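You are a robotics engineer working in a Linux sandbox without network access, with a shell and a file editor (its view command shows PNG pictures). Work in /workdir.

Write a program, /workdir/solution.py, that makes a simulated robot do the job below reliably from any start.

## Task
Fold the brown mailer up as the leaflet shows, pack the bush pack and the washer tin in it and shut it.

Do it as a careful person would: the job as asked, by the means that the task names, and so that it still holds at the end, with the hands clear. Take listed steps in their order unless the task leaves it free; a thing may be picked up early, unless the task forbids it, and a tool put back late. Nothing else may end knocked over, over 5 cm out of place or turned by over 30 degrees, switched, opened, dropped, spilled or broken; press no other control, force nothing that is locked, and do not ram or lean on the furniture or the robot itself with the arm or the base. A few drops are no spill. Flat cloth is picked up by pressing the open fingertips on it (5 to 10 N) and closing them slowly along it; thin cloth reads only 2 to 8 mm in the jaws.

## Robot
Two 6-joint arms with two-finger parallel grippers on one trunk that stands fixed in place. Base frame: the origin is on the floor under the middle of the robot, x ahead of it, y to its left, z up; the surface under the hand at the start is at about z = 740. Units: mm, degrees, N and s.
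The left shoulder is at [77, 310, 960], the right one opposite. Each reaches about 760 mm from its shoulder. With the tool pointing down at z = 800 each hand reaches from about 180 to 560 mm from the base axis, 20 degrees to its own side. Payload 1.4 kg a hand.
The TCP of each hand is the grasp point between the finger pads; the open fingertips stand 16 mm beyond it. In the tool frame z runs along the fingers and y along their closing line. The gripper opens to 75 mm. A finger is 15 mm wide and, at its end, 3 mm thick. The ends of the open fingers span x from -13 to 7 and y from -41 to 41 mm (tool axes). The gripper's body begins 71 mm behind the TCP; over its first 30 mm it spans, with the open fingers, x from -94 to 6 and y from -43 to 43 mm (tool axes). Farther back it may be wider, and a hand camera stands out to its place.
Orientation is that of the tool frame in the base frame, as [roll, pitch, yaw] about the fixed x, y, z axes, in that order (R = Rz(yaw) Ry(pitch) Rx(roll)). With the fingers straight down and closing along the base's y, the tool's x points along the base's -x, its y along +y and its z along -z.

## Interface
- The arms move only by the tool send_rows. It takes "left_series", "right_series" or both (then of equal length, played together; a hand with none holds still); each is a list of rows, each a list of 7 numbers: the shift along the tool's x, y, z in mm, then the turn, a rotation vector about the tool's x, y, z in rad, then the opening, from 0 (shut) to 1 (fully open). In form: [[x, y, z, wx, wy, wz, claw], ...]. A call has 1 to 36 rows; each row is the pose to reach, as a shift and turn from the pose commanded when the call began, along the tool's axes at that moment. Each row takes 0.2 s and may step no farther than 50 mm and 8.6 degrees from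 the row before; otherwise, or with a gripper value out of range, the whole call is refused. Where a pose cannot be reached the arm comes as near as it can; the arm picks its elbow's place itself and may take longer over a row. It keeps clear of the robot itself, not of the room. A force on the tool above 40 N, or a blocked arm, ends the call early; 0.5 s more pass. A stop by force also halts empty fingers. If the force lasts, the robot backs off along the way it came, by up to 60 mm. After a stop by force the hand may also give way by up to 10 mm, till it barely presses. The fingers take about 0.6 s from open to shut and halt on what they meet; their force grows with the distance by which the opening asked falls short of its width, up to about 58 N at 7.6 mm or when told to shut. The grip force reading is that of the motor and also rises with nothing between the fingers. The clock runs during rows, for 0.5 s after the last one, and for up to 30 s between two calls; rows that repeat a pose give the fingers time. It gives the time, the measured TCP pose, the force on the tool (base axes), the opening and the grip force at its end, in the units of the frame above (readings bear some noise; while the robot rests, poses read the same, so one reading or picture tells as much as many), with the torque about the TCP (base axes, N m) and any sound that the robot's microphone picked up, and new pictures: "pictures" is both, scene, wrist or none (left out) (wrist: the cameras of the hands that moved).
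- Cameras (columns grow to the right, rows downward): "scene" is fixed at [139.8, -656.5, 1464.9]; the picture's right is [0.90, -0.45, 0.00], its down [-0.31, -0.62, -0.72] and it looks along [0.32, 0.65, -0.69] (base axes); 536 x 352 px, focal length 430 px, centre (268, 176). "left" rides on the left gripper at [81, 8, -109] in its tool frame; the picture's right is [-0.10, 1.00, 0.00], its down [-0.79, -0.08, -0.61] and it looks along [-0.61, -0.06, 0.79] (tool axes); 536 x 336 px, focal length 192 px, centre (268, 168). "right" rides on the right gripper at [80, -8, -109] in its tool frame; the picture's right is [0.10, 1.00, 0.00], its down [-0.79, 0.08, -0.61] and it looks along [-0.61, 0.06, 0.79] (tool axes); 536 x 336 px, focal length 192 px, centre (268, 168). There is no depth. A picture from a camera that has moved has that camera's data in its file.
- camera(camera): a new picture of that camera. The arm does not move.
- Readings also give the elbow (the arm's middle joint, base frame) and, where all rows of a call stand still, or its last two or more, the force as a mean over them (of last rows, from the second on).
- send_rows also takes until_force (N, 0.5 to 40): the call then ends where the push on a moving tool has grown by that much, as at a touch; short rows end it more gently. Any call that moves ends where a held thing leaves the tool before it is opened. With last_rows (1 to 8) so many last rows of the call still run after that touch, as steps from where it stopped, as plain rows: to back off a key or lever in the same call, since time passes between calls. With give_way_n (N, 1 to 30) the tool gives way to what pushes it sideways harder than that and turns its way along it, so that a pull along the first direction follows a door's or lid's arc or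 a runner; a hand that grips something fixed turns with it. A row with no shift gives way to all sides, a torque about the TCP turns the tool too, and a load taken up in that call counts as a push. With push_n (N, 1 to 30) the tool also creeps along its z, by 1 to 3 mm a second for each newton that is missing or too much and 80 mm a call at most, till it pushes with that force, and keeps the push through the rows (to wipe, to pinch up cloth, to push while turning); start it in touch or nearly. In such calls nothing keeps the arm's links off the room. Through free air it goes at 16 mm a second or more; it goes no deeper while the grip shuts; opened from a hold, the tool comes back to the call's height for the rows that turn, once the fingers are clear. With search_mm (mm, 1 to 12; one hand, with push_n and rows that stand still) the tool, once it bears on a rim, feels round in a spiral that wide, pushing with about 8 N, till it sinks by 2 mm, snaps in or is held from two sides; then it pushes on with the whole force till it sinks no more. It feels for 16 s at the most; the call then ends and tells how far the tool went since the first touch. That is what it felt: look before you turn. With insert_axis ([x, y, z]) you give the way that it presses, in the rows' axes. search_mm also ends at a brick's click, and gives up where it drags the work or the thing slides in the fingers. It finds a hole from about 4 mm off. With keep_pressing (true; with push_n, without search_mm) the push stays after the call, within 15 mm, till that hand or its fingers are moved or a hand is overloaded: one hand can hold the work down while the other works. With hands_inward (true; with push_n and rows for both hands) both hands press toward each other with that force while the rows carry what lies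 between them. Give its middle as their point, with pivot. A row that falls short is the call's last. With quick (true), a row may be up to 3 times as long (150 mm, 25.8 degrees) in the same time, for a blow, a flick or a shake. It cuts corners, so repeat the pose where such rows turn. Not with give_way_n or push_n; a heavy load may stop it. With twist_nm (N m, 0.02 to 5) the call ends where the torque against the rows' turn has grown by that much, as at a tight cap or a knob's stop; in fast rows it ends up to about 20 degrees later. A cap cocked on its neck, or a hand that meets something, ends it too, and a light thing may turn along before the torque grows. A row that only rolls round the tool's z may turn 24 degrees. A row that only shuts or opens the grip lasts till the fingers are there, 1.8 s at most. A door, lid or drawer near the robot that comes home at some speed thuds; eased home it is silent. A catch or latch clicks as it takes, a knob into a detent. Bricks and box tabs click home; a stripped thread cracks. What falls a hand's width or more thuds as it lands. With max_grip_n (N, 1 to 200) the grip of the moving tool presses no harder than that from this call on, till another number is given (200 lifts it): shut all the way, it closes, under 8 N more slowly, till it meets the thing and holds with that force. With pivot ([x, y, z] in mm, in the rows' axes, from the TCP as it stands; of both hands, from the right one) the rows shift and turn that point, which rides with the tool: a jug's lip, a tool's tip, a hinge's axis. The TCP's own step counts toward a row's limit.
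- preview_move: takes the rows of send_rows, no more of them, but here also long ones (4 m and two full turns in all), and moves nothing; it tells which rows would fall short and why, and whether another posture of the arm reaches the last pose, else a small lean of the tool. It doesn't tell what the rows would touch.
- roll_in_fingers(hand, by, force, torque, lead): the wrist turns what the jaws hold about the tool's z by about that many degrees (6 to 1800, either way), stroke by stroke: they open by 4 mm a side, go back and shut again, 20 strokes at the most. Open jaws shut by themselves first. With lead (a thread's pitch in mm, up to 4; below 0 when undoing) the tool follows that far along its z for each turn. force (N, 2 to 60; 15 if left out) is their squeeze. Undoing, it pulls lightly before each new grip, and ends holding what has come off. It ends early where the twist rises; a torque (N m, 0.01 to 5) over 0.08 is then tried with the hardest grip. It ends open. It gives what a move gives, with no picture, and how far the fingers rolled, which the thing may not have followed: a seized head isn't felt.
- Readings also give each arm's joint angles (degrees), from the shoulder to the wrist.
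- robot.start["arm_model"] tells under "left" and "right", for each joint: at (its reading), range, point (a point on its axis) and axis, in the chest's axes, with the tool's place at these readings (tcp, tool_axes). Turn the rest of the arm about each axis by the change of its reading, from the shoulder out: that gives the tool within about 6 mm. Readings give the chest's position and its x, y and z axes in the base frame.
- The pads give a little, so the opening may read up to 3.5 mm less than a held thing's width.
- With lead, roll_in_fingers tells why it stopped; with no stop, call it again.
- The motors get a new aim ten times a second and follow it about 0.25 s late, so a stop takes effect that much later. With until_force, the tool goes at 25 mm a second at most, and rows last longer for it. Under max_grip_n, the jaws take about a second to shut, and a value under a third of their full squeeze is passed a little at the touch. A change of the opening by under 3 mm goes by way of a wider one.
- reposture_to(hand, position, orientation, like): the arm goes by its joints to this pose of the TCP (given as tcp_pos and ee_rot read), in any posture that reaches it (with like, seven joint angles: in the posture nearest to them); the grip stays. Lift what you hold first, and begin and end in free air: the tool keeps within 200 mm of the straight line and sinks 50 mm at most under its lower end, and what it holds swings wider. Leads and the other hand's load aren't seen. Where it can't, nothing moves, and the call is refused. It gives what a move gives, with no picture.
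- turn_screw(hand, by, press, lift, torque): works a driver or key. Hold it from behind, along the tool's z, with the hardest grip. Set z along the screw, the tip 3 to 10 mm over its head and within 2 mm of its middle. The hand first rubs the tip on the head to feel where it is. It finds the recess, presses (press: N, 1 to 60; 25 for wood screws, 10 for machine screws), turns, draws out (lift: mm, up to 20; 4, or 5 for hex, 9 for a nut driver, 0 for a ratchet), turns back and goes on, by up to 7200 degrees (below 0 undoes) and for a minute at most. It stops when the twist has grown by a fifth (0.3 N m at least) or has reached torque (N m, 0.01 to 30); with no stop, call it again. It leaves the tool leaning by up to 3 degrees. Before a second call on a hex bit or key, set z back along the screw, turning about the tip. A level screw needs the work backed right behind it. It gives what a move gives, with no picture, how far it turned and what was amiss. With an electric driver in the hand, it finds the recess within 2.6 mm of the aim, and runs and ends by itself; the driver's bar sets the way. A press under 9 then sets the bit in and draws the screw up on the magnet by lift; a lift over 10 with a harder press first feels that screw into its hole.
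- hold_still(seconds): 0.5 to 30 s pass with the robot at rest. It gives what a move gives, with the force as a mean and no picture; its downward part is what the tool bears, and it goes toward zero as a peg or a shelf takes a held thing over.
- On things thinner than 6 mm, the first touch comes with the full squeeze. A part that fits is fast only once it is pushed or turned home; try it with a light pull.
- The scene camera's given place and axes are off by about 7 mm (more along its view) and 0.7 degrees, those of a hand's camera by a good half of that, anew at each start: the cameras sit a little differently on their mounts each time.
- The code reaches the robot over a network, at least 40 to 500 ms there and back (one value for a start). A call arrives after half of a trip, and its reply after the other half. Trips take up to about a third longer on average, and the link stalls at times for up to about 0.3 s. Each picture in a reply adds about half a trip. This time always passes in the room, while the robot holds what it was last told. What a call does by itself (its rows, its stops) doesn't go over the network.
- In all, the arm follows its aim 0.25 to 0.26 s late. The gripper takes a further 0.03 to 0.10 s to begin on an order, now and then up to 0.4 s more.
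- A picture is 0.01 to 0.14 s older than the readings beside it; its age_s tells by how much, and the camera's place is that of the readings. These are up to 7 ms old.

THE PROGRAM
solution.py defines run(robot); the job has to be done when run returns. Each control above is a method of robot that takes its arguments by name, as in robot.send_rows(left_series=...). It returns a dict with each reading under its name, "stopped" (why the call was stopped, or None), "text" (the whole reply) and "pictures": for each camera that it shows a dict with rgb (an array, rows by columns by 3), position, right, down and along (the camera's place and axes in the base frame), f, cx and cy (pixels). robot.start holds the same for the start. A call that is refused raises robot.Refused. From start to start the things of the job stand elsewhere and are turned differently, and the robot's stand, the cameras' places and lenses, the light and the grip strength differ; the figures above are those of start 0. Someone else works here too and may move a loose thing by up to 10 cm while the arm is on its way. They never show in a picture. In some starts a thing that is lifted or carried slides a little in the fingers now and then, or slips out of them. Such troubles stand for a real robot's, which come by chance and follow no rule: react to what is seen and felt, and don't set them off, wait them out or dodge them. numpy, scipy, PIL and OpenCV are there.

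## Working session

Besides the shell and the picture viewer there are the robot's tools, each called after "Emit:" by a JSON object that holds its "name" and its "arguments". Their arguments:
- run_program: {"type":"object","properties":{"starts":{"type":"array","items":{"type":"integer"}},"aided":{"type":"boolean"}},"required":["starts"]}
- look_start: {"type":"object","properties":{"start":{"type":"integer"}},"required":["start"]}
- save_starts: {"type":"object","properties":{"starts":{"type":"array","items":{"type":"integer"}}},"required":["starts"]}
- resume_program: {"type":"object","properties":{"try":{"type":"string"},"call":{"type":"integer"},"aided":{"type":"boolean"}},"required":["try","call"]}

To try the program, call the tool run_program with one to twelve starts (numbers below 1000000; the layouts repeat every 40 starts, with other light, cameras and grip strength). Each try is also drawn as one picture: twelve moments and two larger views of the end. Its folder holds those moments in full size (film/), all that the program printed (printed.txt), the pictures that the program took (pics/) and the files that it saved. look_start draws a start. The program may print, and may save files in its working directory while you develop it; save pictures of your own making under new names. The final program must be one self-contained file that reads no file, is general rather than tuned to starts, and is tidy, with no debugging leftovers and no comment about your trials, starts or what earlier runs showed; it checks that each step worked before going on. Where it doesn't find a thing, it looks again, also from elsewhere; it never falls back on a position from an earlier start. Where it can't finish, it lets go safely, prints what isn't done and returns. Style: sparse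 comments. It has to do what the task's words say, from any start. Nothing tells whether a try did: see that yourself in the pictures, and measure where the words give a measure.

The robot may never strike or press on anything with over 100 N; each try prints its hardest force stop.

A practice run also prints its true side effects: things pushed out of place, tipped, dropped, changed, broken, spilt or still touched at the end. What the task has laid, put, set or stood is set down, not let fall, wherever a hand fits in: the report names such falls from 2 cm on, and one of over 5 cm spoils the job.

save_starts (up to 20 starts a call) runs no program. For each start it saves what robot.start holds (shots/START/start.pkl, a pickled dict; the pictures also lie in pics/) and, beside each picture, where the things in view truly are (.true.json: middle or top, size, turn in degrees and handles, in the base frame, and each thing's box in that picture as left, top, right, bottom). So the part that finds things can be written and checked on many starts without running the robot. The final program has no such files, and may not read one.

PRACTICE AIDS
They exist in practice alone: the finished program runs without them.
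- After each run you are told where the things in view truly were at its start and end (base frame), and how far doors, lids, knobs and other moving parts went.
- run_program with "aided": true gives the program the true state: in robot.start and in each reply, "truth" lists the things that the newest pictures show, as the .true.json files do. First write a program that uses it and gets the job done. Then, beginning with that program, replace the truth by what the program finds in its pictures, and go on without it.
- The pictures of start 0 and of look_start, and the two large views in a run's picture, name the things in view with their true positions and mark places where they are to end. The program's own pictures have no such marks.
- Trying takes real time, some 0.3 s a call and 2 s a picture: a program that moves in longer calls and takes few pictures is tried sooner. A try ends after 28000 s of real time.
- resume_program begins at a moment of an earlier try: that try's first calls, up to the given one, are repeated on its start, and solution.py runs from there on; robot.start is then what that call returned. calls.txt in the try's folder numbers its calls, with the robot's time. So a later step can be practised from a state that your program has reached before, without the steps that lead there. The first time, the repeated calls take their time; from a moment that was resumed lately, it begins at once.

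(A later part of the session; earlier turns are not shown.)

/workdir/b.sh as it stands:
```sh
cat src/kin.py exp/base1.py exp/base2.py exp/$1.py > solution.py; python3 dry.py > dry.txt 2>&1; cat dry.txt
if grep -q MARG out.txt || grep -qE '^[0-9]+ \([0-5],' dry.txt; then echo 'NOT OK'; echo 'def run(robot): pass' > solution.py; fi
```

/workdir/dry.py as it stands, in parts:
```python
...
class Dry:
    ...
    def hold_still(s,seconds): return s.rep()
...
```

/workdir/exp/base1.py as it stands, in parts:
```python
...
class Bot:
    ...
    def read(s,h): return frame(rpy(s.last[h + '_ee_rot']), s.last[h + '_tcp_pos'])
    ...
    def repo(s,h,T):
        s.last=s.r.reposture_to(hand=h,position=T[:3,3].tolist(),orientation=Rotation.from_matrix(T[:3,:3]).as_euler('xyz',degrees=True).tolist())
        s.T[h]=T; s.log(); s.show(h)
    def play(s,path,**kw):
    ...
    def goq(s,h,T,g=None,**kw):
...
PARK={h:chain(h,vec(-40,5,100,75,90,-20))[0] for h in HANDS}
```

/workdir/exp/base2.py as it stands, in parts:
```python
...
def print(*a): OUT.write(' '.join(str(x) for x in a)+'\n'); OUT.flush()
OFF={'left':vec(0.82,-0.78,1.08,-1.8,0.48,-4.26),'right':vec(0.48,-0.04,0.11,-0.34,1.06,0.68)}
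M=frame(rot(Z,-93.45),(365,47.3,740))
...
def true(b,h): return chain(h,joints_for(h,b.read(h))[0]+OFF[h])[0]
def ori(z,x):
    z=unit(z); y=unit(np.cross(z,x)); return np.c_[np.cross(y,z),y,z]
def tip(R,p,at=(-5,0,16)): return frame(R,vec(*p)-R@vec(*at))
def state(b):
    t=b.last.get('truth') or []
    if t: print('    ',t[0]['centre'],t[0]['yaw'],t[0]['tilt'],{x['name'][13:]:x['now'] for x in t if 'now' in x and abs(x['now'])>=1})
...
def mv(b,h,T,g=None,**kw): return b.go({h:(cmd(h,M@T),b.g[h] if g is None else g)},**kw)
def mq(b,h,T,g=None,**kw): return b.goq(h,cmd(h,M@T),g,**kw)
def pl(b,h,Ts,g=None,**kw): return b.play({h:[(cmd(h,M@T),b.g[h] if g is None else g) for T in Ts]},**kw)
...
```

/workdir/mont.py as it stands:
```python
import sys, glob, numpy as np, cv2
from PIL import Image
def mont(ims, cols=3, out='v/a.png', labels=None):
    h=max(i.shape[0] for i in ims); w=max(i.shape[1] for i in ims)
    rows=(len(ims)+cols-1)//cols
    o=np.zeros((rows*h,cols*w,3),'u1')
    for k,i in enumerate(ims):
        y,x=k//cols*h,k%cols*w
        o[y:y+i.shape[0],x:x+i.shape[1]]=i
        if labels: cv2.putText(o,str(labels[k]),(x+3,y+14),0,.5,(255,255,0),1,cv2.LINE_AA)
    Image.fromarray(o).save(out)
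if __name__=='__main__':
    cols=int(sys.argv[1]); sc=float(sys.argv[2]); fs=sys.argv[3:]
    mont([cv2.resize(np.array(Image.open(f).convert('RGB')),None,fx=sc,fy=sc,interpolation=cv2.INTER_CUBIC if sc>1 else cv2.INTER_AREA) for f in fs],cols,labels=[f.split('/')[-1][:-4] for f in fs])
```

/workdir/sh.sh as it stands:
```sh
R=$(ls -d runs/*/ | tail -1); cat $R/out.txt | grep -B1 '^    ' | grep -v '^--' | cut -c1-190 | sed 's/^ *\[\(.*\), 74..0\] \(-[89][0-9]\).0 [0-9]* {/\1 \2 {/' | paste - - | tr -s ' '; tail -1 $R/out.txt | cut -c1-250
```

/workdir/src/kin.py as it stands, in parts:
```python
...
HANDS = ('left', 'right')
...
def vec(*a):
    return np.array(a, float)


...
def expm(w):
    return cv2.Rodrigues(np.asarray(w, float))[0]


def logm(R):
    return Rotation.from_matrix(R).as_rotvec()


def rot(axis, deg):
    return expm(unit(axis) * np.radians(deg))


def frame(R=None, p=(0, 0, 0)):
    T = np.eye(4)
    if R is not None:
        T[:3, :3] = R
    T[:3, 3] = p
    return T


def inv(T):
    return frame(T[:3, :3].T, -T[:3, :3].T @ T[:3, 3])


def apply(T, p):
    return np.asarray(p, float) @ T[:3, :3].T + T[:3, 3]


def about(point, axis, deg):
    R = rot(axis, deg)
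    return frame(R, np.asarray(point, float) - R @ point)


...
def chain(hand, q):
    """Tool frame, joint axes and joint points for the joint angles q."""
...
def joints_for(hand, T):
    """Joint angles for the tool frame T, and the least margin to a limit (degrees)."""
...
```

View /workdir/v/a.png

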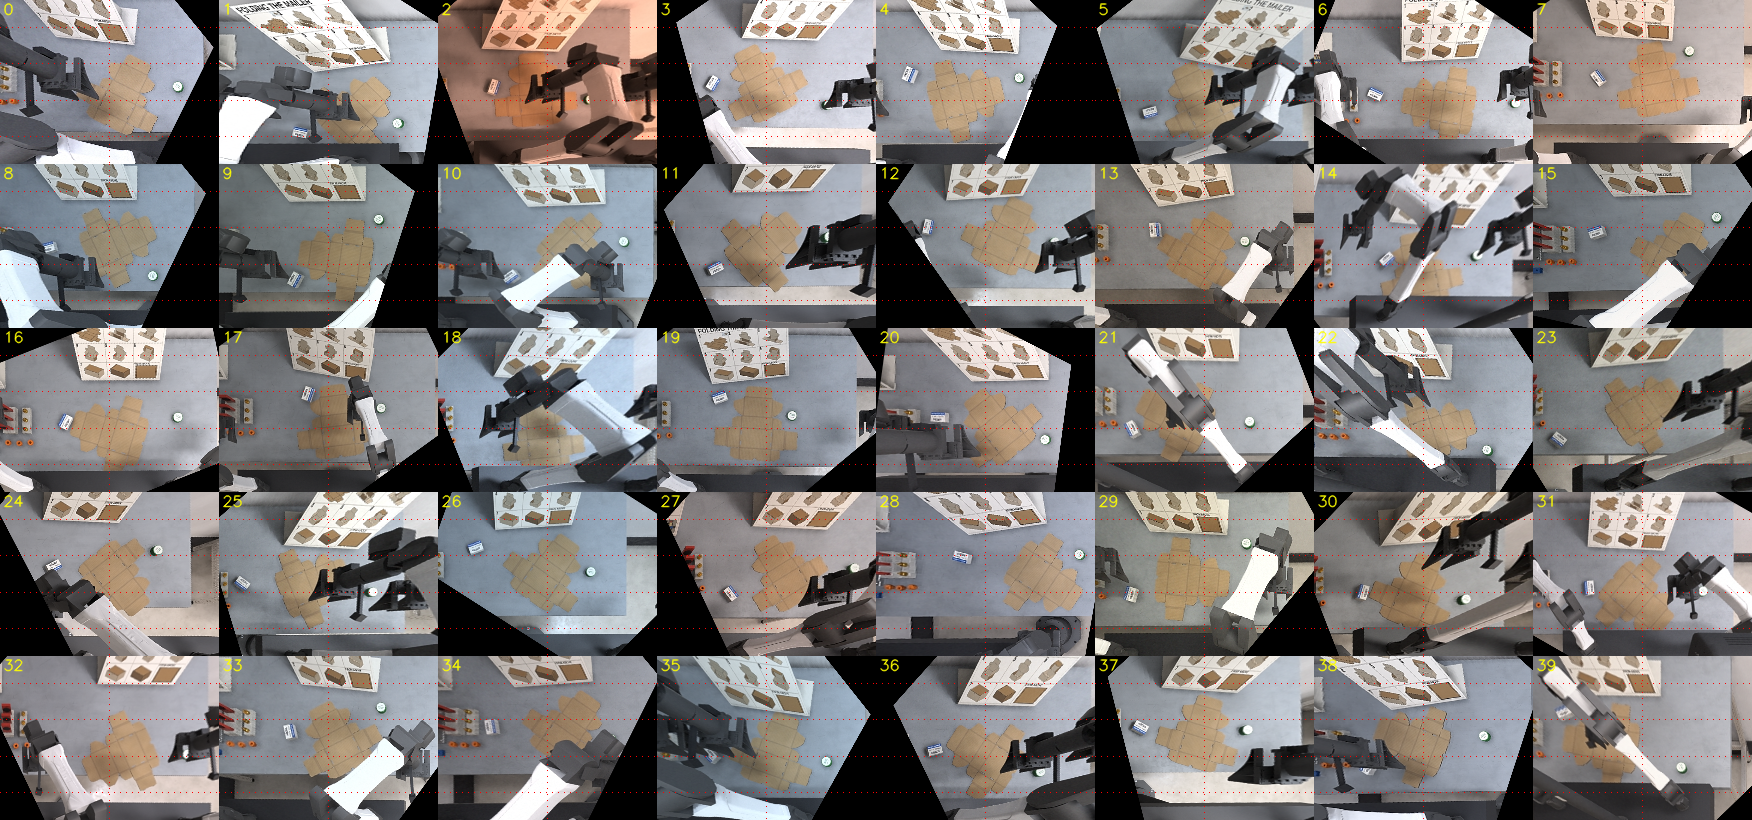

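```bash
cd /workdir && cat >> exp/base2.py <<'E'
KQ=vec(250,250,200,14,14,12)
def ff(h,T,F=(0,0,0),p=None):
    T=M@T; q=joints_for(h,T)[0]; _,A,P=chain(h,q); p=apply(T,(0,0,16)) if p is None else apply(M,p)
    return chain(h,q-OFF[h]+np.degrees(np.cross(A,p-P)@(M[:3,:3]@F)/1000/KQ))[0]
def plf(b,h,rows,**kw): return b.play({h:[(ff(h,T,*a),g) for T,g,*a in rows]},**kw)
E
cat > exp/e8.py <<'E'
def lift(b,h,o,u,L,xdir,top,N=24,grip=10):
    o,u=vec(*o),vec(*u); ax=np.cross(u,Z)
    R0=ori((0,0,-1),xdir); sg=-np.sign(R0[:,1]@u); B=o+u*(L+3-75)+Z*2.8; B2=B+1.5*u
    P=lambda a,z,w,B=B: tip(rot(ax,a)@R0,B+Z*z,(0,sg*w/2,16))
    mq(b,h,P(-2,40,75),1); mv(b,h,P(-2,8,75),v=15)
    mid=B+u*37
    plf(b,h,[(P(-2,0,75),1),(P(-2,0,75),1,-Z*N/2,mid),(P(-2,0,75),1,-Z*N,B+u*12)])
    plf(b,h,[(P(-2,0,75),0,-Z*N,B+u*12)]*5,max_grip_n=grip,pictures='wrist'); print('grip',b.last[h+'_grip_force'])
    A=np.linspace(3,top,1+int(top/6))
    for part in (A[:3],A[3:]):
        plf(b,h,[(P(a,0,72-2*(a/45)**2,B2),0,-Z*N,B2) for a in part],pictures='wrist'); print('grip',b.last[h+'_grip_force'])
    plf(b,h,[(P(top,1,70,B2),1)]*3+[(P(top,6,70,B2+4*u),1),(P(top-7,25,70,B2+12*u),1)],max_grip_n=200)
    mv(b,h,P(0,50,75),pictures='wrist')
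def main(b):
    for h in HANDS: b.repo(h,PARK[h])
    h='left'
    lift(b,h,(-84.8,-80,0),(-1,0,0),49.3,(0,-1,0),36)
    R0=ori((0,0,-1),(0,-1,0))
    G=lambda a,r,off=0:about((-84.8,0,1.4),Y,a-90)@tip(R0,(-84.8+off,-88,1.4+r),(0,0,16))
    mv(b,h,G(40,75),.55); mv(b,h,G(40,35),.55,v=10,pictures='wrist')
    b.play({h:[(ff(h,G(40,r)),g) for r,g in ((30,.4),(25,.3),(20,.2),(20,0),(20,0))]},pictures='wrist')
    a0=40
    for a,t in ((95,0),(95,10),(95,30),(95,90),(125,0),(125,30)):
        pl(b,h,[G(x,20) for x in np.linspace(a0,a,10)],0,pictures='wrist')
        for k in range(0,t,30): b.r.hold_still(seconds=min(30,t))
        a0=75
        pl(b,h,[G(x,25) for x in np.linspace(a,a0,9)],.55,pictures='wrist')
        pl(b,h,[G(a0,20)]*3,0)
    pl(b,h,[G(a0,20)]*3,.5); mv(b,h,G(a0,100)); b.goq(h,PARK[h])
    lift(b,'right',(40,-54,0),(0,-1,0),64.5,(1,0,0),33,grip=12)
E
sh b.sh e8
```

```text
Traceback (most recent call last):
  File "/workdir/dry.py", line 47, in <module>
    if __name__=='__main__': runpy.run_path('solution.py')['run'](Dry(19))
                             ~~~~~~~~~~~~~~~~~~~~~~~~~~~~~~~~~~~~^^^^^^^^^
  File "solution.py", line 176, in run
    try: main(b)
         ~~~~^^^
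  File "solution.py", line 210, in main
    lift(b,h,(-84.8,-80,0),(-1,0,0),49.3,(0,-1,0),36)
    ~~~~^^^^^^^^^^^^^^^^^^^^^^^^^^^^^^^^^^^^^^^^^^^^^
  File "solution.py", line 205, in lift
    plf(b,h,[(P(top,1,70,B2),1)]*3+[(P(top,6,70,B2+4*u),1),(P(top-7,25,70,B2+12*u),1)],max_grip_n=200)
    ~~~^^^^^^^^^^^^^^^^^^^^^^^^^^^^^^^^^^^^^^^^^^^^^^^^^^^^^^^^^^^^^^^^^^^^^^^^^^^^^^^^^^^^^^^^^^^^^^^
  File "solution.py", line 193, in plf
    def plf(b,h,rows,**kw): return b.play({h:[(ff(h,T,*a),g) for T,g,*a in rows]},**kw)
                                   ~~~~~~^^^^^^^^^^^^^^^^^^^^^^^^^^^^^^^^^^^^^^^^^^^^^^
  File "solution.py", line 124, in play
    s.last = s.r.send_rows(**a, **(kw if i+36>=n else {k:v for k,v in kw.items() if k!='pictures'}))
             ~~~~~~~~~~~~~^^^^^^^^^^^^^^^^^^^^^^^^^^^^^^^^^^^^^^^^^^^^^^^^^^^^^^^^^^^^^^^^^^^^^^^^^^
  File "/workdir/dry.py", line 39, in send_rows
    assert np.linalg.norm(D[:3,3])<=50*(1+2*k.get('quick',0)) and np.linalg.norm(logm(D[:3,:3]))<=.15*(1+2*k.get('quick',0)),(s.n+1,i)
           ^^^^^^^^^^^^^^^^^^^^^^^^^^^^^^^^^^^^^^^^^^^^^^^^^^^^^^^^^^^^^^^^^^^^^^^^^^^^^^^^^^^^^^^^^^^^^^^^^^^^^^^^^^^^^^^^^
AssertionError: (9, 0)
```

Emit:
{"name": "run_program", "arguments": {"starts": [19], "aided": true}}

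```text
start 19: the program crashed; ended at 18 s after 9 calls; force stops 0; side effects: mailer front is still touched; picture: runs/022_start19/film.png
truly, at the start (base frame, mm): brown mailer middle [364.0, 47.0, 741.0], turned -93.0 degrees; bush pack middle [583.0, 243.0, 750.0], turned -69.0 degrees; brown mailer inside top [368.0, 47.0, 743.0], turned -93.0 degrees; washer tin middle [488.0, -148.0, 749.0], turned -103.0 degrees; sealing sleeve middle [369.0, 570.0, 749.0], turned -90.0 degrees; blanking slide middle [441.0, 615.0, 799.0], turned -90.0 degrees; sealing sleeve middle [373.0, 510.0, 749.0], turned -90.0 degrees; sealing sleeve middle [373.0, 630.0, 749.0], turned -90.0 degrees; test nipple middle [442.0, 530.0, 766.0], turned -90.0 degrees; blanking slide middle [489.0, 615.0, 799.0], turned -90.0 degrees; test nipple middle [490.0, 530.0, 766.0], turned -90.0 degrees; nipple holder middle [490.0, 530.0, 750.0], turned -90.0 degrees; slide holder middle [490.0, 615.0, 755.0], turned -90.0 degrees; blanking slide middle [537.0, 615.0, 799.0], turned -90.0 degrees; test nipple middle [538.0, 530.0, 766.0], turned -90.0 degrees; clamp bar middle [330.0, 860.0, 746.0], turned -90.0 degrees
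truly, at the end (base frame, mm): brown mailer middle [365.0, 46.0, 742.0], turned -93.0 degrees; bush pack middle [583.0, 243.0, 750.0], turned -69.0 degrees; washer tin middle [488.0, -148.0, 749.0], turned -103.0 degrees; brown mailer left front ear middle [285.0, 157.0, 751.0], turned to 22.5 degrees (shut 90.0, open 0.0); brown mailer front wall middle [279.0, 50.0, 741.0], turned to 0.1 degrees (shut 90.0, open 0.0); brown mailer left outer wall middle [371.0, 167.0, 742.0], turned to 0.4 degrees (shut 90.0, open 0.0); brown mailer left wall top middle [373.0, 203.0, 742.0], turned to -0.0 degrees (shut 90.0, open 0.0); brown mailer left inner wall middle [374.0, 238.0, 742.0], turned to -0.0 degrees (shut 90.0, open 0.0); brown mailer left back ear middle [455.0, 150.0, 742.0], turned to 0.0 degrees (shut 90.0, open 0.0); brown mailer back wall middle [451.0, 41.0, 742.0], turned to -0.1 degrees (shut 90.0, open 0.0); brown mailer right front ear middle [274.0, -58.0, 741.0], turned to 0.0 degrees (shut 90.0, open 0.0); brown mailer right outer wall middle [359.0, -75.0, 742.0], turned to 0.0 degrees (shut 90.0, open 0.0); brown mailer right wall top middle [357.0, -111.0, 742.0], turned to -0.0 degrees (shut 90.0, open 0.0); brown mailer right back ear middle [444.0, -67.0, 742.0], turned to -0.0 degrees (shut 90.0, open 0.0); brown mailer left lid wing middle [541.0, 138.0, 742.0], turned to 0.0 degrees (shut 90.0, open 0.0); brown mailer lid middle [536.0, 37.0, 742.0], turned to 0.1 degrees (shut 90.0, open 0.0)
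truly, parts that move: brown mailer left inner wall turns from 90 (shut) to 0 (open) degrees: 0 at the start, 0 to 0 on the way, -0 at the end; brown mailer left front ear turns from 90 (shut) to 0 (open) degrees: -0 at the start, -0 to 22.6 on the way, 22.5 at the end; brown mailer left outer wall turns from 90 (shut) to 0 (open) degrees: -0 at the start, -0 to 0.4 on the way, 0.4 at the end; brown mailer left wall top turns from 90 (shut) to 0 (open) degrees: 0 at the start, 0 to 0 on the way, -0 at the end; brown mailer front wall turns from 90 (shut) to 0 (open) degrees: 0 at the start, 0 to 0.1 on the way, 0.1 at the end; brown mailer left back ear turns from 90 (shut) to 0 (open) degrees: 0 at the start, 0 to 0 on the way, 0 at the end; brown mailer back wall turns from 90 (shut) to 0 (open) degrees: -0 at the start, -0.1 to -0 on the way, -0.1 at the end; brown mailer right front ear turns from 90 (shut) to 0 (open) degrees: -0 at the start, -0 to -0 on the way, 0 at the end
Traceback (most recent call last):
  File "solution.py", line 176, in run
    try: main(b)
         ~~~~^^^
  File "solution.py", line 210, in main
    lift(b,h,(-84.8,-80,0),(-1,0,0),49.3,(0,-1,0),36)
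    ~~~~^^^^^^^^^^^^^^^^^^^^^^^^^^^^^^^^^^^^^^^^^^^^^
  File "solution.py", line 205, in lift
    plf(b,h,[(P(top,1,70,B2),1)]*3+[(P(top,6,70,B2+4*u),1),(P(top-7,25,70,B2+12*u),1)],max_grip_n=200)
    ~~~^^^^^^^^^^^^^^^^^^^^^^^^^^^^^^^^^^^^^^^^^^^^^^^^^^^^^^^^^^^^^^^^^^^^^^^^^^^^^^^^^^^^^^^^^^^^^^^
  File "solution.py", line 193, in plf
    def plf(b,h,rows,**kw): return b.play({h:[(ff(h,T,*a),g) for T,g,*a in rows]},**kw)
                                   ~~~~~~^^^^^^^^^^^^^^^^^^^^^^^^^^^^^^^^^^^^^^^^^^^^^^
  File "solution.py", line 124, in play
    s.last = s.r.send_rows(**a, **(kw if i+36>=n else {k:v for k,v in kw.items() if k!='pictures'}))
             ~~~~~~~~~~~~~^^^^^^^^^^^^^^^^^^^^^^^^^^^^^^^^^^^^^^^^^^^^^^^^^^^^^^^^^^^^^^^^^^^^^^^^^^
Refused: row 1 steps farther than a row can; nothing moved
```

```bash
cd /workdir && sh sh.sh; grep grip $(ls -d runs/*/ | tail -1)/out.txt | xargs
```

```text
6 l aim [-113.8 -70.4 -9.7] is [-103. -75.8 -1.5] F [ 2.3 2.6 26.3] op 71.8 	364.0, 48.0 -93 {}
7 l aim [-96.3 -63.8 -2.3] is [-99.4 -75.3 9. ] F [-2.2 1.7 27.8] op 70.2 	364.0, 48.0 -93 {'left front ear': 22.6}
8 l aim [-61.1 -53.9 -10.3] is [-88. -72.8 16.9] F [ 0.3 -0.2 22.8] op 48.8 	365.0, 46.0 -93 {'left front ear': 22.5}
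grip 0.1
grip 6.7 grip 10.5 grip 0.1
```

```bash
cd /workdir && cat >> exp/base2.py <<'E'
_play=Bot.play
def play(s,path,**kw):
    out={h:[] for h in path}; cur=dict(s.T)
    for i in range(len(next(iter(path.values())))):
        D={h:inv(cur[h])@path[h][i][0] for h in path}
        n=max(1+int(max(np.linalg.norm(d[:3,3])/48,np.linalg.norm(logm(d[:3,:3]))/.145)) for d in D.values())
        for h,d in D.items():
            out[h]+=[(cur[h]@frame(expm(logm(d[:3,:3])*k/n),d[:3,3]*k/n),path[h][i][1]) for k in range(1,n+1)]; cur[h]=path[h][i][0]
    return _play(s,out,**kw)
Bot.play=play
def show(s,h):
    T=inv(M)@true(s,h)
    print(s.n-1,h[0],'is',apply(T,(0,0,16)),'lean',np.degrees(np.arctan2(T[:2,2],-T[2,2])).round(),'F',M[:3,:3].T@s.last[h+'_wrist_force'],'op',s.last[h+'_opening'],s.last[h+'_grip_force'],s.last['stopped'] or '', [l for l in s.last['text'].split('\n') if not l.startswith(('left_','right_','chest','time','stop','taken')) and 'joints allow' not in l] or '')
    if s.last.get('pictures'): state(s)
    if s.last['stopped']: raise StopIteration
Bot.show=show
E
sed -i "s/|| grep -qE/|| grep -q Traceback dry.txt || grep -qE/" b.sh; sed -i "s/; print('grip',b.last\[h+'_grip_force'\])//; s/(A\[:3\],A\[3:\])/(A[:3],A[3:4],A[4:5],A[5:])/" exp/e8.py; sh b.sh e8
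```

```text
11 (30, '', '') (7, 'fin-') (24, 'left', [43.0, 47.0, 95.0, 64.0, 116.0, 51.0])
50 (30, '', '') (7, 'fin-') (14, 'right', [46.0, 71.0, 53.0, 72.0, 66.0, -48.0])
51 (30, '', '') (7, 'fin-') (6, 'right', [46.0, 69.0, 52.0, 82.0, 64.0, -45.0])
```

Emit:
{"name": "run_program", "arguments": {"starts": [19], "aided": true}}

```text
start 19: the program ran to its end; ended at 258 s after 52 calls; force stops 0; side effects: none; picture: runs/023_start19/film.png
truly, at the start (base frame, mm): brown mailer middle [364.0, 47.0, 741.0], turned -93.0 degrees; bush pack middle [583.0, 243.0, 750.0], turned -69.0 degrees; brown mailer inside top [368.0, 47.0, 743.0], turned -93.0 degrees; washer tin middle [488.0, -148.0, 749.0], turned -103.0 degrees; sealing sleeve middle [369.0, 570.0, 749.0], turned -90.0 degrees; blanking slide middle [441.0, 615.0, 799.0], turned -90.0 degrees; sealing sleeve middle [373.0, 510.0, 749.0], turned -90.0 degrees; sealing sleeve middle [373.0, 630.0, 749.0], turned -90.0 degrees; test nipple middle [442.0, 530.0, 766.0], turned -90.0 degrees; blanking slide middle [489.0, 615.0, 799.0], turned -90.0 degrees; test nipple middle [490.0, 530.0, 766.0], turned -90.0 degrees; nipple holder middle [490.0, 530.0, 750.0], turned -90.0 degrees; slide holder middle [490.0, 615.0, 755.0], turned -90.0 degrees; blanking slide middle [537.0, 615.0, 799.0], turned -90.0 degrees; test nipple middle [538.0, 530.0, 766.0], turned -90.0 degrees; clamp bar middle [330.0, 860.0, 746.0], turned -90.0 degrees
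truly, at the end (base frame, mm): brown mailer middle [351.0, 46.0, 741.0], turned -93.0 degrees; bush pack middle [583.0, 243.0, 750.0], turned -69.0 degrees; brown mailer inside top [355.0, 46.0, 743.0], turned -93.0 degrees; washer tin middle [488.0, -148.0, 749.0], turned -103.0 degrees; brown mailer front wall middle [265.0, 50.0, 742.0], turned to 0.2 degrees (shut 90.0, open 0.0); brown mailer right front ear middle [261.0, -59.0, 742.0], turned to 0.1 degrees (shut 90.0, open 0.0); brown mailer right outer wall middle [346.0, -75.0, 742.0], turned to 0.0 degrees (shut 90.0, open 0.0); brown mailer left front ear middle [270.0, 141.0, 765.0], turned to 73.4 degrees (shut 90.0, open 0.0); brown mailer right wall top middle [344.0, -111.0, 742.0], turned to -0.0 degrees (shut 90.0, open 0.0); brown mailer back wall middle [438.0, 42.0, 742.0], turned to 0.0 degrees (shut 90.0, open 0.0); brown mailer right inner wall middle [343.0, -146.0, 742.0], turned to 0.0 degrees (shut 90.0, open 0.0); brown mailer right back ear middle [431.0, -67.0, 742.0], turned to 0.1 degrees (shut 90.0, open 0.0); brown mailer left outer wall middle [357.0, 167.0, 742.0], turned to 0.2 degrees (shut 90.0, open 0.0); brown mailer left wall top middle [358.0, 203.0, 742.0], turned to -0.1 degrees (shut 90.0, open 0.0); brown mailer left back ear middle [441.0, 151.0, 742.0], turned to 0.3 degrees (shut 90.0, open 0.0); brown mailer left inner wall middle [360.0, 238.0, 742.0], turned to -0.0 degrees (shut 90.0, open 0.0)
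truly, parts that move: brown mailer left inner wall turns from 90 (shut) to 0 (open) degrees: 0 at the start, 0 to 0 on the way, -0 at the end; brown mailer left front ear turns from 90 (shut) to 0 (open) degrees: -0 at the start, -0 to 128.4 on the way, 73.4 at the end; brown mailer left outer wall turns from 90 (shut) to 0 (open) degrees: -0 at the start, -0 to 0.2 on the way, 0.2 at the end; brown mailer left wall top turns from 90 (shut) to 0 (open) degrees: 0 at the start, -0.1 to 0 on the way, -0.1 at the end; brown mailer front wall turns from 90 (shut) to 0 (open) degrees: 0 at the start, -0.3 to 0.9 on the way, 0.2 at the end; brown mailer left back ear turns from 90 (shut) to 0 (open) degrees: 0 at the start, 0 to 0.3 on the way, 0.3 at the end; brown mailer back wall turns from 90 (shut) to 0 (open) degrees: -0 at the start, -0.2 to -0 on the way, 0 at the end; brown mailer right front ear turns from 90 (shut) to 0 (open) degrees: -0 at the start, -0 to 0.1 on the way, 0.1 at the end
```

```bash
cd /workdir && sh sh.sh
```

```text
6 l is [-103. -80.8 -1.6] lean [1. 0.] F [ 2.3 2.6 26.3] op 71.8 6.7 	364.0, 48.0 -93 {}
7 l is [-99.4 -80.3 9. ] lean [-14. -0.] F [-2.2 1.7 27.8] op 70.2 10.5 	364.0, 48.0 -93 {'left front ear': 22.6}
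8 l is [-97.6 -79.7 12.6] lean [-19. 0.] F [ 0.4 1.1 27.8] op 69.0 10.5 	364.0, 48.0 -93 {'left front ear': 30.7}
9 l is [-95.7 -79.9 15.6] lean [-25. -0.] F [-0.2 1.9 30.3] op 67.5 8.8 	364.0, 48.0 -93 {'left front ear': 39.1}
10 l is [-92.9 -77.8 20.5] lean [-36. 1.] F [ 3.1 2.4 24.5] op 59.3 5.2 	364.0, 48.0 -93 {'left front ear': 52.1}
12 l is [-100.7 -80.1 52.4] lean [-0. -0.] F [ 0.9 2.4 -2.1] op 74.9 0.1 	363.0, 46.0 -93 {'left front ear': 23.7}
14 l is [-113.1 -89.1 22.8] lean [50. 0.] F [-1.1 -0.2 2.8] op 41.0 0.0 	363.0, 46.0 -93 {'left front ear': 23.7}
15 l is [-94.5 -87.5 21.2] lean [52. 0.] F [0.2 0.3 5.2] op 2.0 56.7 	363.0, 31.0 -92 {'left front ear': 36.9}
16 l is [-69.6 -90.6 30.2] lean [-1. -1.] F [ 0.7 1.1 29.4] op 2.0 56.8 	360.0, 26.0 -93 {'left front ear': 89.5}
17 l is [-91.8 -89.3 25.3] lean [14. -0.] F [ 1.5 2.5 -1.4] op 41.0 0.0 	359.0, 25.0 -93 {'left front ear': 42.8}
19 l is [-67.3 -92.9 33. ] lean [ 0. -2.] F [ 1.1 1.2 33.7] op 2.0 57.1 	358.0, 22.0 -93 {'left front ear': 88.2}
20 l is [-92.8 -88.5 25.3] lean [15. -0.] F [-0.6 -3.3 1. ] op 41.0 0.1 	358.0, 21.0 -93 {'left front ear': 50.6}
22 l is [-67.5 -92.7 32.6] lean [-0. -2.] F [-0.1 1.8 33.4] op 2.0 57.7 	358.0, 24.0 -93 {'left front ear': 88.8}
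23 l is [-91.5 -88.7 25.2] lean [15. -0.] F [ 0.8 2.9 -1.5] op 41.0 0.1 	358.0, 23.0 -93 {'left front ear': 51.4}
25 l is [-68.7 -93. 31.6] lean [-1. -2.] F [ 0.9 0.4 30.8] op 2.0 57.0 	358.0, 24.0 -93 {'left front ear': 89.1}
26 l is [-92. -88.6 25.3] lean [15. -0.] F [ 1.2 2.2 -1.2] op 41.0 0.0 	358.0, 24.0 -93 {'left front ear': 51.8}
28 l is [-84.6 -92.1 30.8] lean [-38. -0.] F [ 0.5 -2. 11.5] op 2.0 57.1 	354.0, 65.0 -95 {'left front ear': 128.4}
29 l is [-92.2 -88.4 25. ] lean [15. 0.] F [ 0.3 -1.9 0.5] op 41.0 0.0 	357.0, 56.0 -92 {'left front ear': 63.5}
31 l is [-76.5 -88. 23.7] lean [-36. 0.] F [-0.6 -1.2 7.9] op 2.0 56.6 	352.0, 50.0 -94 {'left front ear': 125.6}
32 l is [-92.5 -88.8 26. ] lean [15. -0.] F [ 1. 2.3 -2.1] op 41.0 0.1 	352.0, 47.0 -93 {'left front ear': 73.8}
40 r is [ 43.5 -94.7 -2.6] lean [ 0. -1.] F [-2.7 1.7 29.4] op 62.8 7.1 	352.0, 46.0 -93 {'left front ear': 73.7}
41 r is [ 41.8 -84.8 6.3] lean [ 0. -15.] F [-1.2 0. 24.9] op 49.5 0.1 	351.0, 47.0 -93 {'left front ear': 73.7}
42 r is [ 38. -71.7 1.7] lean [ -1. -19.] F [ 1.6 1.8 18.3] op 0.8 0.2 	344.0, 48.0 -93 {'left front ear': 73.5}
43 r is [ 37.7 -70.5 2.5] lean [ -1. -25.] F [ 2.3 -1. 15.9] op 0.8 0.1 	344.0, 48.0 -93 {'left front ear': 73.5}
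44 r is [ 37.6 -69.8 2.6] lean [ -0. -31.] F [ 4.8 -3.5 13.5] op 0.4 0.0 	344.0, 48.0 -93 {'left front ear': 73.5}
46 r is [ 40. -84.8 51.5] lean [-0. -0.] F [-6.1 2.7 -1.1] op 74.9 0.1 	351.0, 46.0 -93 {'left front ear': 73.4}
     [351.0, 46.0, 741.0] -93.0 0 {'left front ear': 73.4}
```

```bash
cd /workdir && cat > src/card.py <<'E'


THICK = 2.8


def both_halves(*half):
    return list(half) + [(-x, y) for x, y in half[::-1] if x]


def die_cut():
    """Name: (parent, hinge point, way out from the hinge, outline), all in the flat blank."""
    ear = [(84.8, 57.2), (130, 57.2), (134, 61), (134, 101), (109.2, 115.1), (84.8, 116.6)]
    panels = {
        'base': (None, (0, 0), Y, both_halves((88.2, -54), (88.2, 54))),
        'front wall': ('base', (0, -54), -Y, both_halves(
            (0, -107.6), (6, -109.3), (9.6, -113.4), (10.8, -118.5), (84.8, -118.5), (84.8, -54))),
        'back wall': ('base', (0, 54), Y, both_halves((84.8, 54), (84.8, 118.8), (76.7, 118.8))),
        'lid': ('back wall', (0, 118.8), Y, both_halves((76.7, 118.8), (76.7, 223.5))),
        'tuck flap': ('lid', (0, 223.5), Y, both_halves(
            (72, 223.5), (71.7, 267), (68, 275), (63, 279.5), (56, 281.8))),
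    }
    for side, s in (('right ', 1), ('left ', -1)):
        for name, parent, outline in (
                ('front ear', 'front wall', [(x, -y) for x, y in ear[::-1]]),
                ('back ear', 'back wall', ear),
                ('outer wall', 'base', [(88.2, -55.4), (153.2, -55.4), (153.2, 55.4), (88.2, 55.4)]),
                ('wall top', side + 'outer wall', [(153.2, -52), (160.1, -52), (160.1, 52), (153.2, 52)]),
                ('inner wall', side + 'wall top', [
                    (160.1, -51.4), (222.6, -48.3), (222.6, -39), (225.8, -37), (225.8, -19), (222.6, -17),
                    (222.6, 17), (225.8, 19), (225.8, 37), (222.6, 39), (222.6, 48.3), (160.1, 51.4)]),
                ('lid wing', 'lid', [(76.7, 122), (82, 122.5), (96.5, 127.8), (111.5, 139.2), (125.2, 155.5),
                                     (132.3, 166.3), (132.3, 197.2), (76.7, 216.6)])):
            panels[side + name] = (parent, (s * outline[0][0], 0), s * X, [(s * x, y) for x, y in outline][::s])
    return panels


PANELS = die_cut()


def panel_frames(pose, angles):
    frames = {}
    for name, (parent, hinge, way, _) in PANELS.items():
        frames[name] = pose if parent is None else frames[parent] @ about(
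            (*hinge, THICK / 2), (way[1], -way[0], 0), angles.get(name, 0))
    return frames
E
cat > t.py <<'E'
from cal import *
import glob
exec(open('src/card.py').read())
C={}
for s in range(40):
    for f in glob.glob(f'shots/{s}/pics/*.true.json'):
        T=json.load(open(f))['things']; m=[t for t in T if t['name']=='brown mailer']
        if not m: continue
        M=frame(rot(Z,m[0]['yaw']),[*m[0]['centre'][:2],740])
        for t in T:
            if 'pivot' in t and 'mailer' in t['name']: C.setdefault(t['name'][13:],[]).append(np.r_[apply(inv(M),t['centre']),apply(inv(M),t['pivot'])])
for k,v in C.items(): print(k,len(v),np.mean(v,0))
E
python3 t.py
```

```text
right outer wall 66 [121.03   0.06   1.    88.12   0.11   1.  ]
right wall top 69 [156.76   0.3    1.   153.26   0.27   1.  ]
right back ear 54 [108.73  85.27   1.    84.69  87.27   1.  ]
right inner wall 66 [192.03   0.24   1.   160.07   0.24   1.  ]
left front ear 60 [-108.79  -85.21    1.    -85.    -87.34    1.  ]
right lid wing 33 [100.88 171.71   1.    76.79 169.94   1.  ]
front wall 72 [ -0.04 -86.21   1.     0.1  -54.08   1.  ]
left outer wall 57 [-121.03   -0.02    1.    -88.45   -0.01    1.  ]
left wall top 54 [-157.01    0.02    1.   -153.33    0.09    1.  ]
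left inner wall 45 [-192.19    0.02    1.   -160.23   -0.03    1.  ]
lid 36 [  0.16 171.42   1.    -0.04 118.84   1.  ]
back wall 63 [-0.06 86.66  1.   -0.11 54.14  1.  ]
right front ear 72 [108.84 -85.01   1.    84.85 -87.2    1.  ]
left back ear 42 [-108.74   85.07    1.    -84.93   87.26    1.  ]
left lid wing 30 [-100.72  171.6     1.    -76.57  169.96    1.  ]
tuck flap 27 [  0.65 252.63   1.     0.73 223.51   1.  ]
```

```bash
cd /workdir && ls -la . src exp && cat src/kin.py src/card.py && cat b.sh sh.sh last.sh
```

```text
.:
total 1748
drwxr-xr-x  9 agent agent    4096 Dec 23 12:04 .
drwxr-xr-x 22 root  root     4096 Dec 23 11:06 ..
-rw-r--r--  1 agent agent     268 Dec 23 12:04 b.sh
-rw-r--r--  1 agent agent    3938 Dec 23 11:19 cal.py
-rw-r--r--  1 agent agent    1789 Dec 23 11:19 cal2.py
-rw-r--r--  1 agent agent    2057 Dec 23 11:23 cal3.py
-rw-r--r--  1 agent agent    2993 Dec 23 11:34 dry.py
-rw-r--r--  1 agent agent     241 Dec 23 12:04 dry.txt
drwxr-xr-x  2 agent agent    4096 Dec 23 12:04 exp
-rw-r--r--  1 agent agent    3837 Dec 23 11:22 fing.py
-rw-r--r--  1 agent agent    2087 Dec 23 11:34 geo.py
-rw-r--r--  1 agent agent     132 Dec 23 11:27 last.sh
-rw-r--r--  1 agent agent 1685537 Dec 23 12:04 log.pkl
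-rw-r--r--  1 agent agent     765 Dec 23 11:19 mont.py
-rw-r--r--  1 agent agent    3724 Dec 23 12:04 out.txt
drwxr-xr-x  2 agent agent    4096 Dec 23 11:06 pics
drwxr-xr-x 24 agent agent    4096 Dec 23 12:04 runs
-rw-r--r--  1 agent agent     218 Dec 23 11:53 sh.sh
drwxr-xr-x 42 agent agent    4096 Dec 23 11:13 shots
-rw-r--r--  1 agent agent   10888 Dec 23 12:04 solution.py
drwxr-xr-x  2 agent agent    4096 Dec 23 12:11 src
drwxr-xr-x  3 agent agent    4096 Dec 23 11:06 start0
-rw-r--r--  1 agent agent     542 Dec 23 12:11 t.py
drwxr-xr-x  2 agent agent    4096 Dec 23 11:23 v

exp:
total 48
drwxr-xr-x 2 agent agent 4096 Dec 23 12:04 .
drwxr-xr-x 9 agent agent 4096 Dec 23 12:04 ..
-rw-r--r-- 1 agent agent 1888 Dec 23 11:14 base0.py
-rw-r--r-- 1 agent agent 3166 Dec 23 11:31 base1.py
-rw-r--r-- 1 agent agent 3290 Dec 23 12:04 base2.py
-rw-r--r-- 1 agent agent 1301 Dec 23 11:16 e2.py
-rw-r--r-- 1 agent agent  816 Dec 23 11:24 e3.py
-rw-r--r-- 1 agent agent 1585 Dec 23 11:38 e4.py
-rw-r--r-- 1 agent agent  573 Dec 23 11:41 e5.py
-rw-r--r-- 1 agent agent 1439 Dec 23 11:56 e6.py
-rw-r--r-- 1 agent agent 1007 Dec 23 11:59 e7.py
-rw-r--r-- 1 agent agent 1648 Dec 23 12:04 e8.py

src:
total 16
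drwxr-xr-x 2 agent agent 4096 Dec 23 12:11 .
drwxr-xr-x 9 agent agent 4096 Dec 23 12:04 ..
-rw-r--r-- 1 agent agent 2192 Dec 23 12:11 card.py
-rw-r--r-- 1 agent agent 2784 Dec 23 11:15 kin.py
import numpy as np
import cv2
from scipy import ndimage
from scipy.optimize import least_squares
from scipy.spatial.transform import Rotation

X, Y, Z = np.eye(3)
DOWN = np.diag([-1.0, 1.0, -1.0])
HANDS = ('left', 'right')
SIDE = {'left': 1.0, 'right': -1.0}


def vec(*a):
    return np.array(a, float)


def unit(v):
    return np.asarray(v, float) / np.linalg.norm(v)


def expm(w):
    return cv2.Rodrigues(np.asarray(w, float))[0]


def logm(R):
    return Rotation.from_matrix(R).as_rotvec()


def rot(axis, deg):
    return expm(unit(axis) * np.radians(deg))


def frame(R=None, p=(0, 0, 0)):
    T = np.eye(4)
    if R is not None:
        T[:3, :3] = R
    T[:3, 3] = p
    return T


def inv(T):
    return frame(T[:3, :3].T, -T[:3, :3].T @ T[:3, 3])


def apply(T, p):
    return np.asarray(p, float) @ T[:3, :3].T + T[:3, 3]


def about(point, axis, deg):
    R = rot(axis, deg)
    return frame(R, np.asarray(point, float) - R @ point)


def wrap(deg):
    return (deg + 180.0) % 360.0 - 180.0


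JOINT_LO = vec(-148, -88, 2, -88, 2, -118)
JOINT_HI = vec(173, 118, 175, 88, 178, 118)
JOINT_ZERO = vec(0, 0, 90, 90, 90, 0)
JOINT_AT = vec((60, 0, 960), (80, 0, 960), (80, 0, 1224), (325, 0, 1284), (325, 0, 1210), (325, 0, 1210))
TCP_AT = vec(281, 0, 1043.7)


def chain(hand, q):
    """Tool frame, joint axes and joint points for the joint angles q."""
    s = SIDE[hand]
    T, axes, points = frame(p=(0, 300 * s, 0)), [], []
    for p, a, d in zip(JOINT_AT, (-s * Z, Y, Y, Y, s * X, s * Z), q - JOINT_ZERO):
        axes.append(T[:3, :3] @ a)
        points.append(apply(T, p))
        T = T @ about(p, a, d)
    return T @ frame(DOWN, TCP_AT), np.array(axes), np.array(points)


def joints_for(hand, T):
    """Joint angles for the tool frame T, and the least margin to a limit (degrees)."""
    s = SIDE[hand]
    x, z = T[:3, 0], T[:3, 2]
    w = T[:3, 3] - 166.3 * z - 44 * x - vec(60, 300 * s, 960)
    yaw = np.arctan2(w[1], w[0])
    out, across = vec(np.cos(yaw), np.sin(yaw), 0), vec(-np.sin(yaw), np.cos(yaw), 0)
    pitch = np.arctan2(-z @ out, -z[2])
    side = np.arcsin(np.clip(z @ across, -1, 1))
    r, h = w @ out - 20 + 74 * np.sin(pitch), w[2] + 74 * np.cos(pitch)
    d, fore = np.hypot(r, h), np.hypot(245, 60)
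    over = max(0.0, d - 264 - fore + 0.01)
    d -= over
    q2 = np.arctan2(r, h) - np.arccos(np.clip((264 ** 2 + d * d - fore ** 2) / (2 * 264 * d), -1, 1))
    q3 = np.arccos(np.clip((d * d - 264 ** 2 - fore ** 2) / (2 * 264 * fore), -1, 1)) + np.arctan2(60, 245)
    x0 = expm(across * pitch) @ -out
    roll = np.arctan2(np.cross(x0, x) @ z, x0 @ x)
    q = np.degrees([-s * yaw, q2, q3, pitch + np.pi - q2 - q3, np.pi / 2 + s * side, -s * roll])
    return q, min((q - JOINT_LO).min(), (JOINT_HI - q).min(), (q[2] - 24) / 2) - over


THICK = 2.8


def both_halves(*half):
    return list(half) + [(-x, y) for x, y in half[::-1] if x]


def die_cut():
    """Name: (parent, hinge point, way out from the hinge, outline), all in the flat blank."""
    ear = [(84.8, 57.2), (130, 57.2), (134, 61), (134, 101), (109.2, 115.1), (84.8, 116.6)]
    panels = {
        'base': (None, (0, 0), Y, both_halves((88.2, -54), (88.2, 54))),
        'front wall': ('base', (0, -54), -Y, both_halves(
            (0, -107.6), (6, -109.3), (9.6, -113.4), (10.8, -118.5), (84.8, -118.5), (84.8, -54))),
        'back wall': ('base', (0, 54), Y, both_halves((84.8, 54), (84.8, 118.8), (76.7, 118.8))),
        'lid': ('back wall', (0, 118.8), Y, both_halves((76.7, 118.8), (76.7, 223.5))),
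        'tuck flap': ('lid', (0, 223.5), Y, both_halves(
            (72, 223.5), (71.7, 267), (68, 275), (63, 279.5), (56, 281.8))),
    }
    for side, s in (('right ', 1), ('left ', -1)):
        for name, parent, outline in (
                ('front ear', 'front wall', [(x, -y) for x, y in ear[::-1]]),
                ('back ear', 'back wall', ear),
                ('outer wall', 'base', [(88.2, -55.4), (153.2, -55.4), (153.2, 55.4), (88.2, 55.4)]),
                ('wall top', side + 'outer wall', [(153.2, -52), (160.1, -52), (160.1, 52), (153.2, 52)]),
                ('inner wall', side + 'wall top', [
                    (160.1, -51.4), (222.6, -48.3), (222.6, -39), (225.8, -37), (225.8, -19), (222.6, -17),
                    (222.6, 17), (225.8, 19), (225.8, 37), (222.6, 39), (222.6, 48.3), (160.1, 51.4)]),
                ('lid wing', 'lid', [(76.7, 122), (82, 122.5), (96.5, 127.8), (111.5, 139.2), (125.2, 155.5),
                                     (132.3, 166.3), (132.3, 197.2), (76.7, 216.6)])):
            panels[side + name] = (parent, (s * outline[0][0], 0), s * X, [(s * x, y) for x, y in outline][::s])
    return panels


PANELS = die_cut()


def panel_frames(pose, angles):
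    frames = {}
    for name, (parent, hinge, way, _) in PANELS.items():
        frames[name] = pose if parent is None else frames[parent] @ about(
            (*hinge, THICK / 2), (way[1], -way[0], 0), angles.get(name, 0))
    return frames
cat src/kin.py exp/base1.py exp/base2.py exp/$1.py > solution.py; python3 dry.py > dry.txt 2>&1; cat dry.txt
if grep -q MARG out.txt || grep -q Traceback dry.txt || grep -qE '^[0-9]+ \([0-5],' dry.txt; then echo 'NOT OK'; echo 'def run(robot): pass' > solution.py; fi
R=$(ls -d runs/*/ | tail -1); cat $R/out.txt | grep -B1 '^    ' | grep -v '^--' | cut -c1-190 | sed 's/^ *\[\(.*\), 74..0\] \(-[89][0-9]\).0 [0-9]* {/\1 \2 {/' | paste - - | tr -s ' '; tail -1 $R/out.txt | cut -c1-250
R=$(ls -d runs/*/ | tail -1); cat $R/out.txt | tail -n +3; python3 mont.py ${2:-4} ${3:-0.7} $(ls $R/pics/*$1*.png | grep -v /000_)
```

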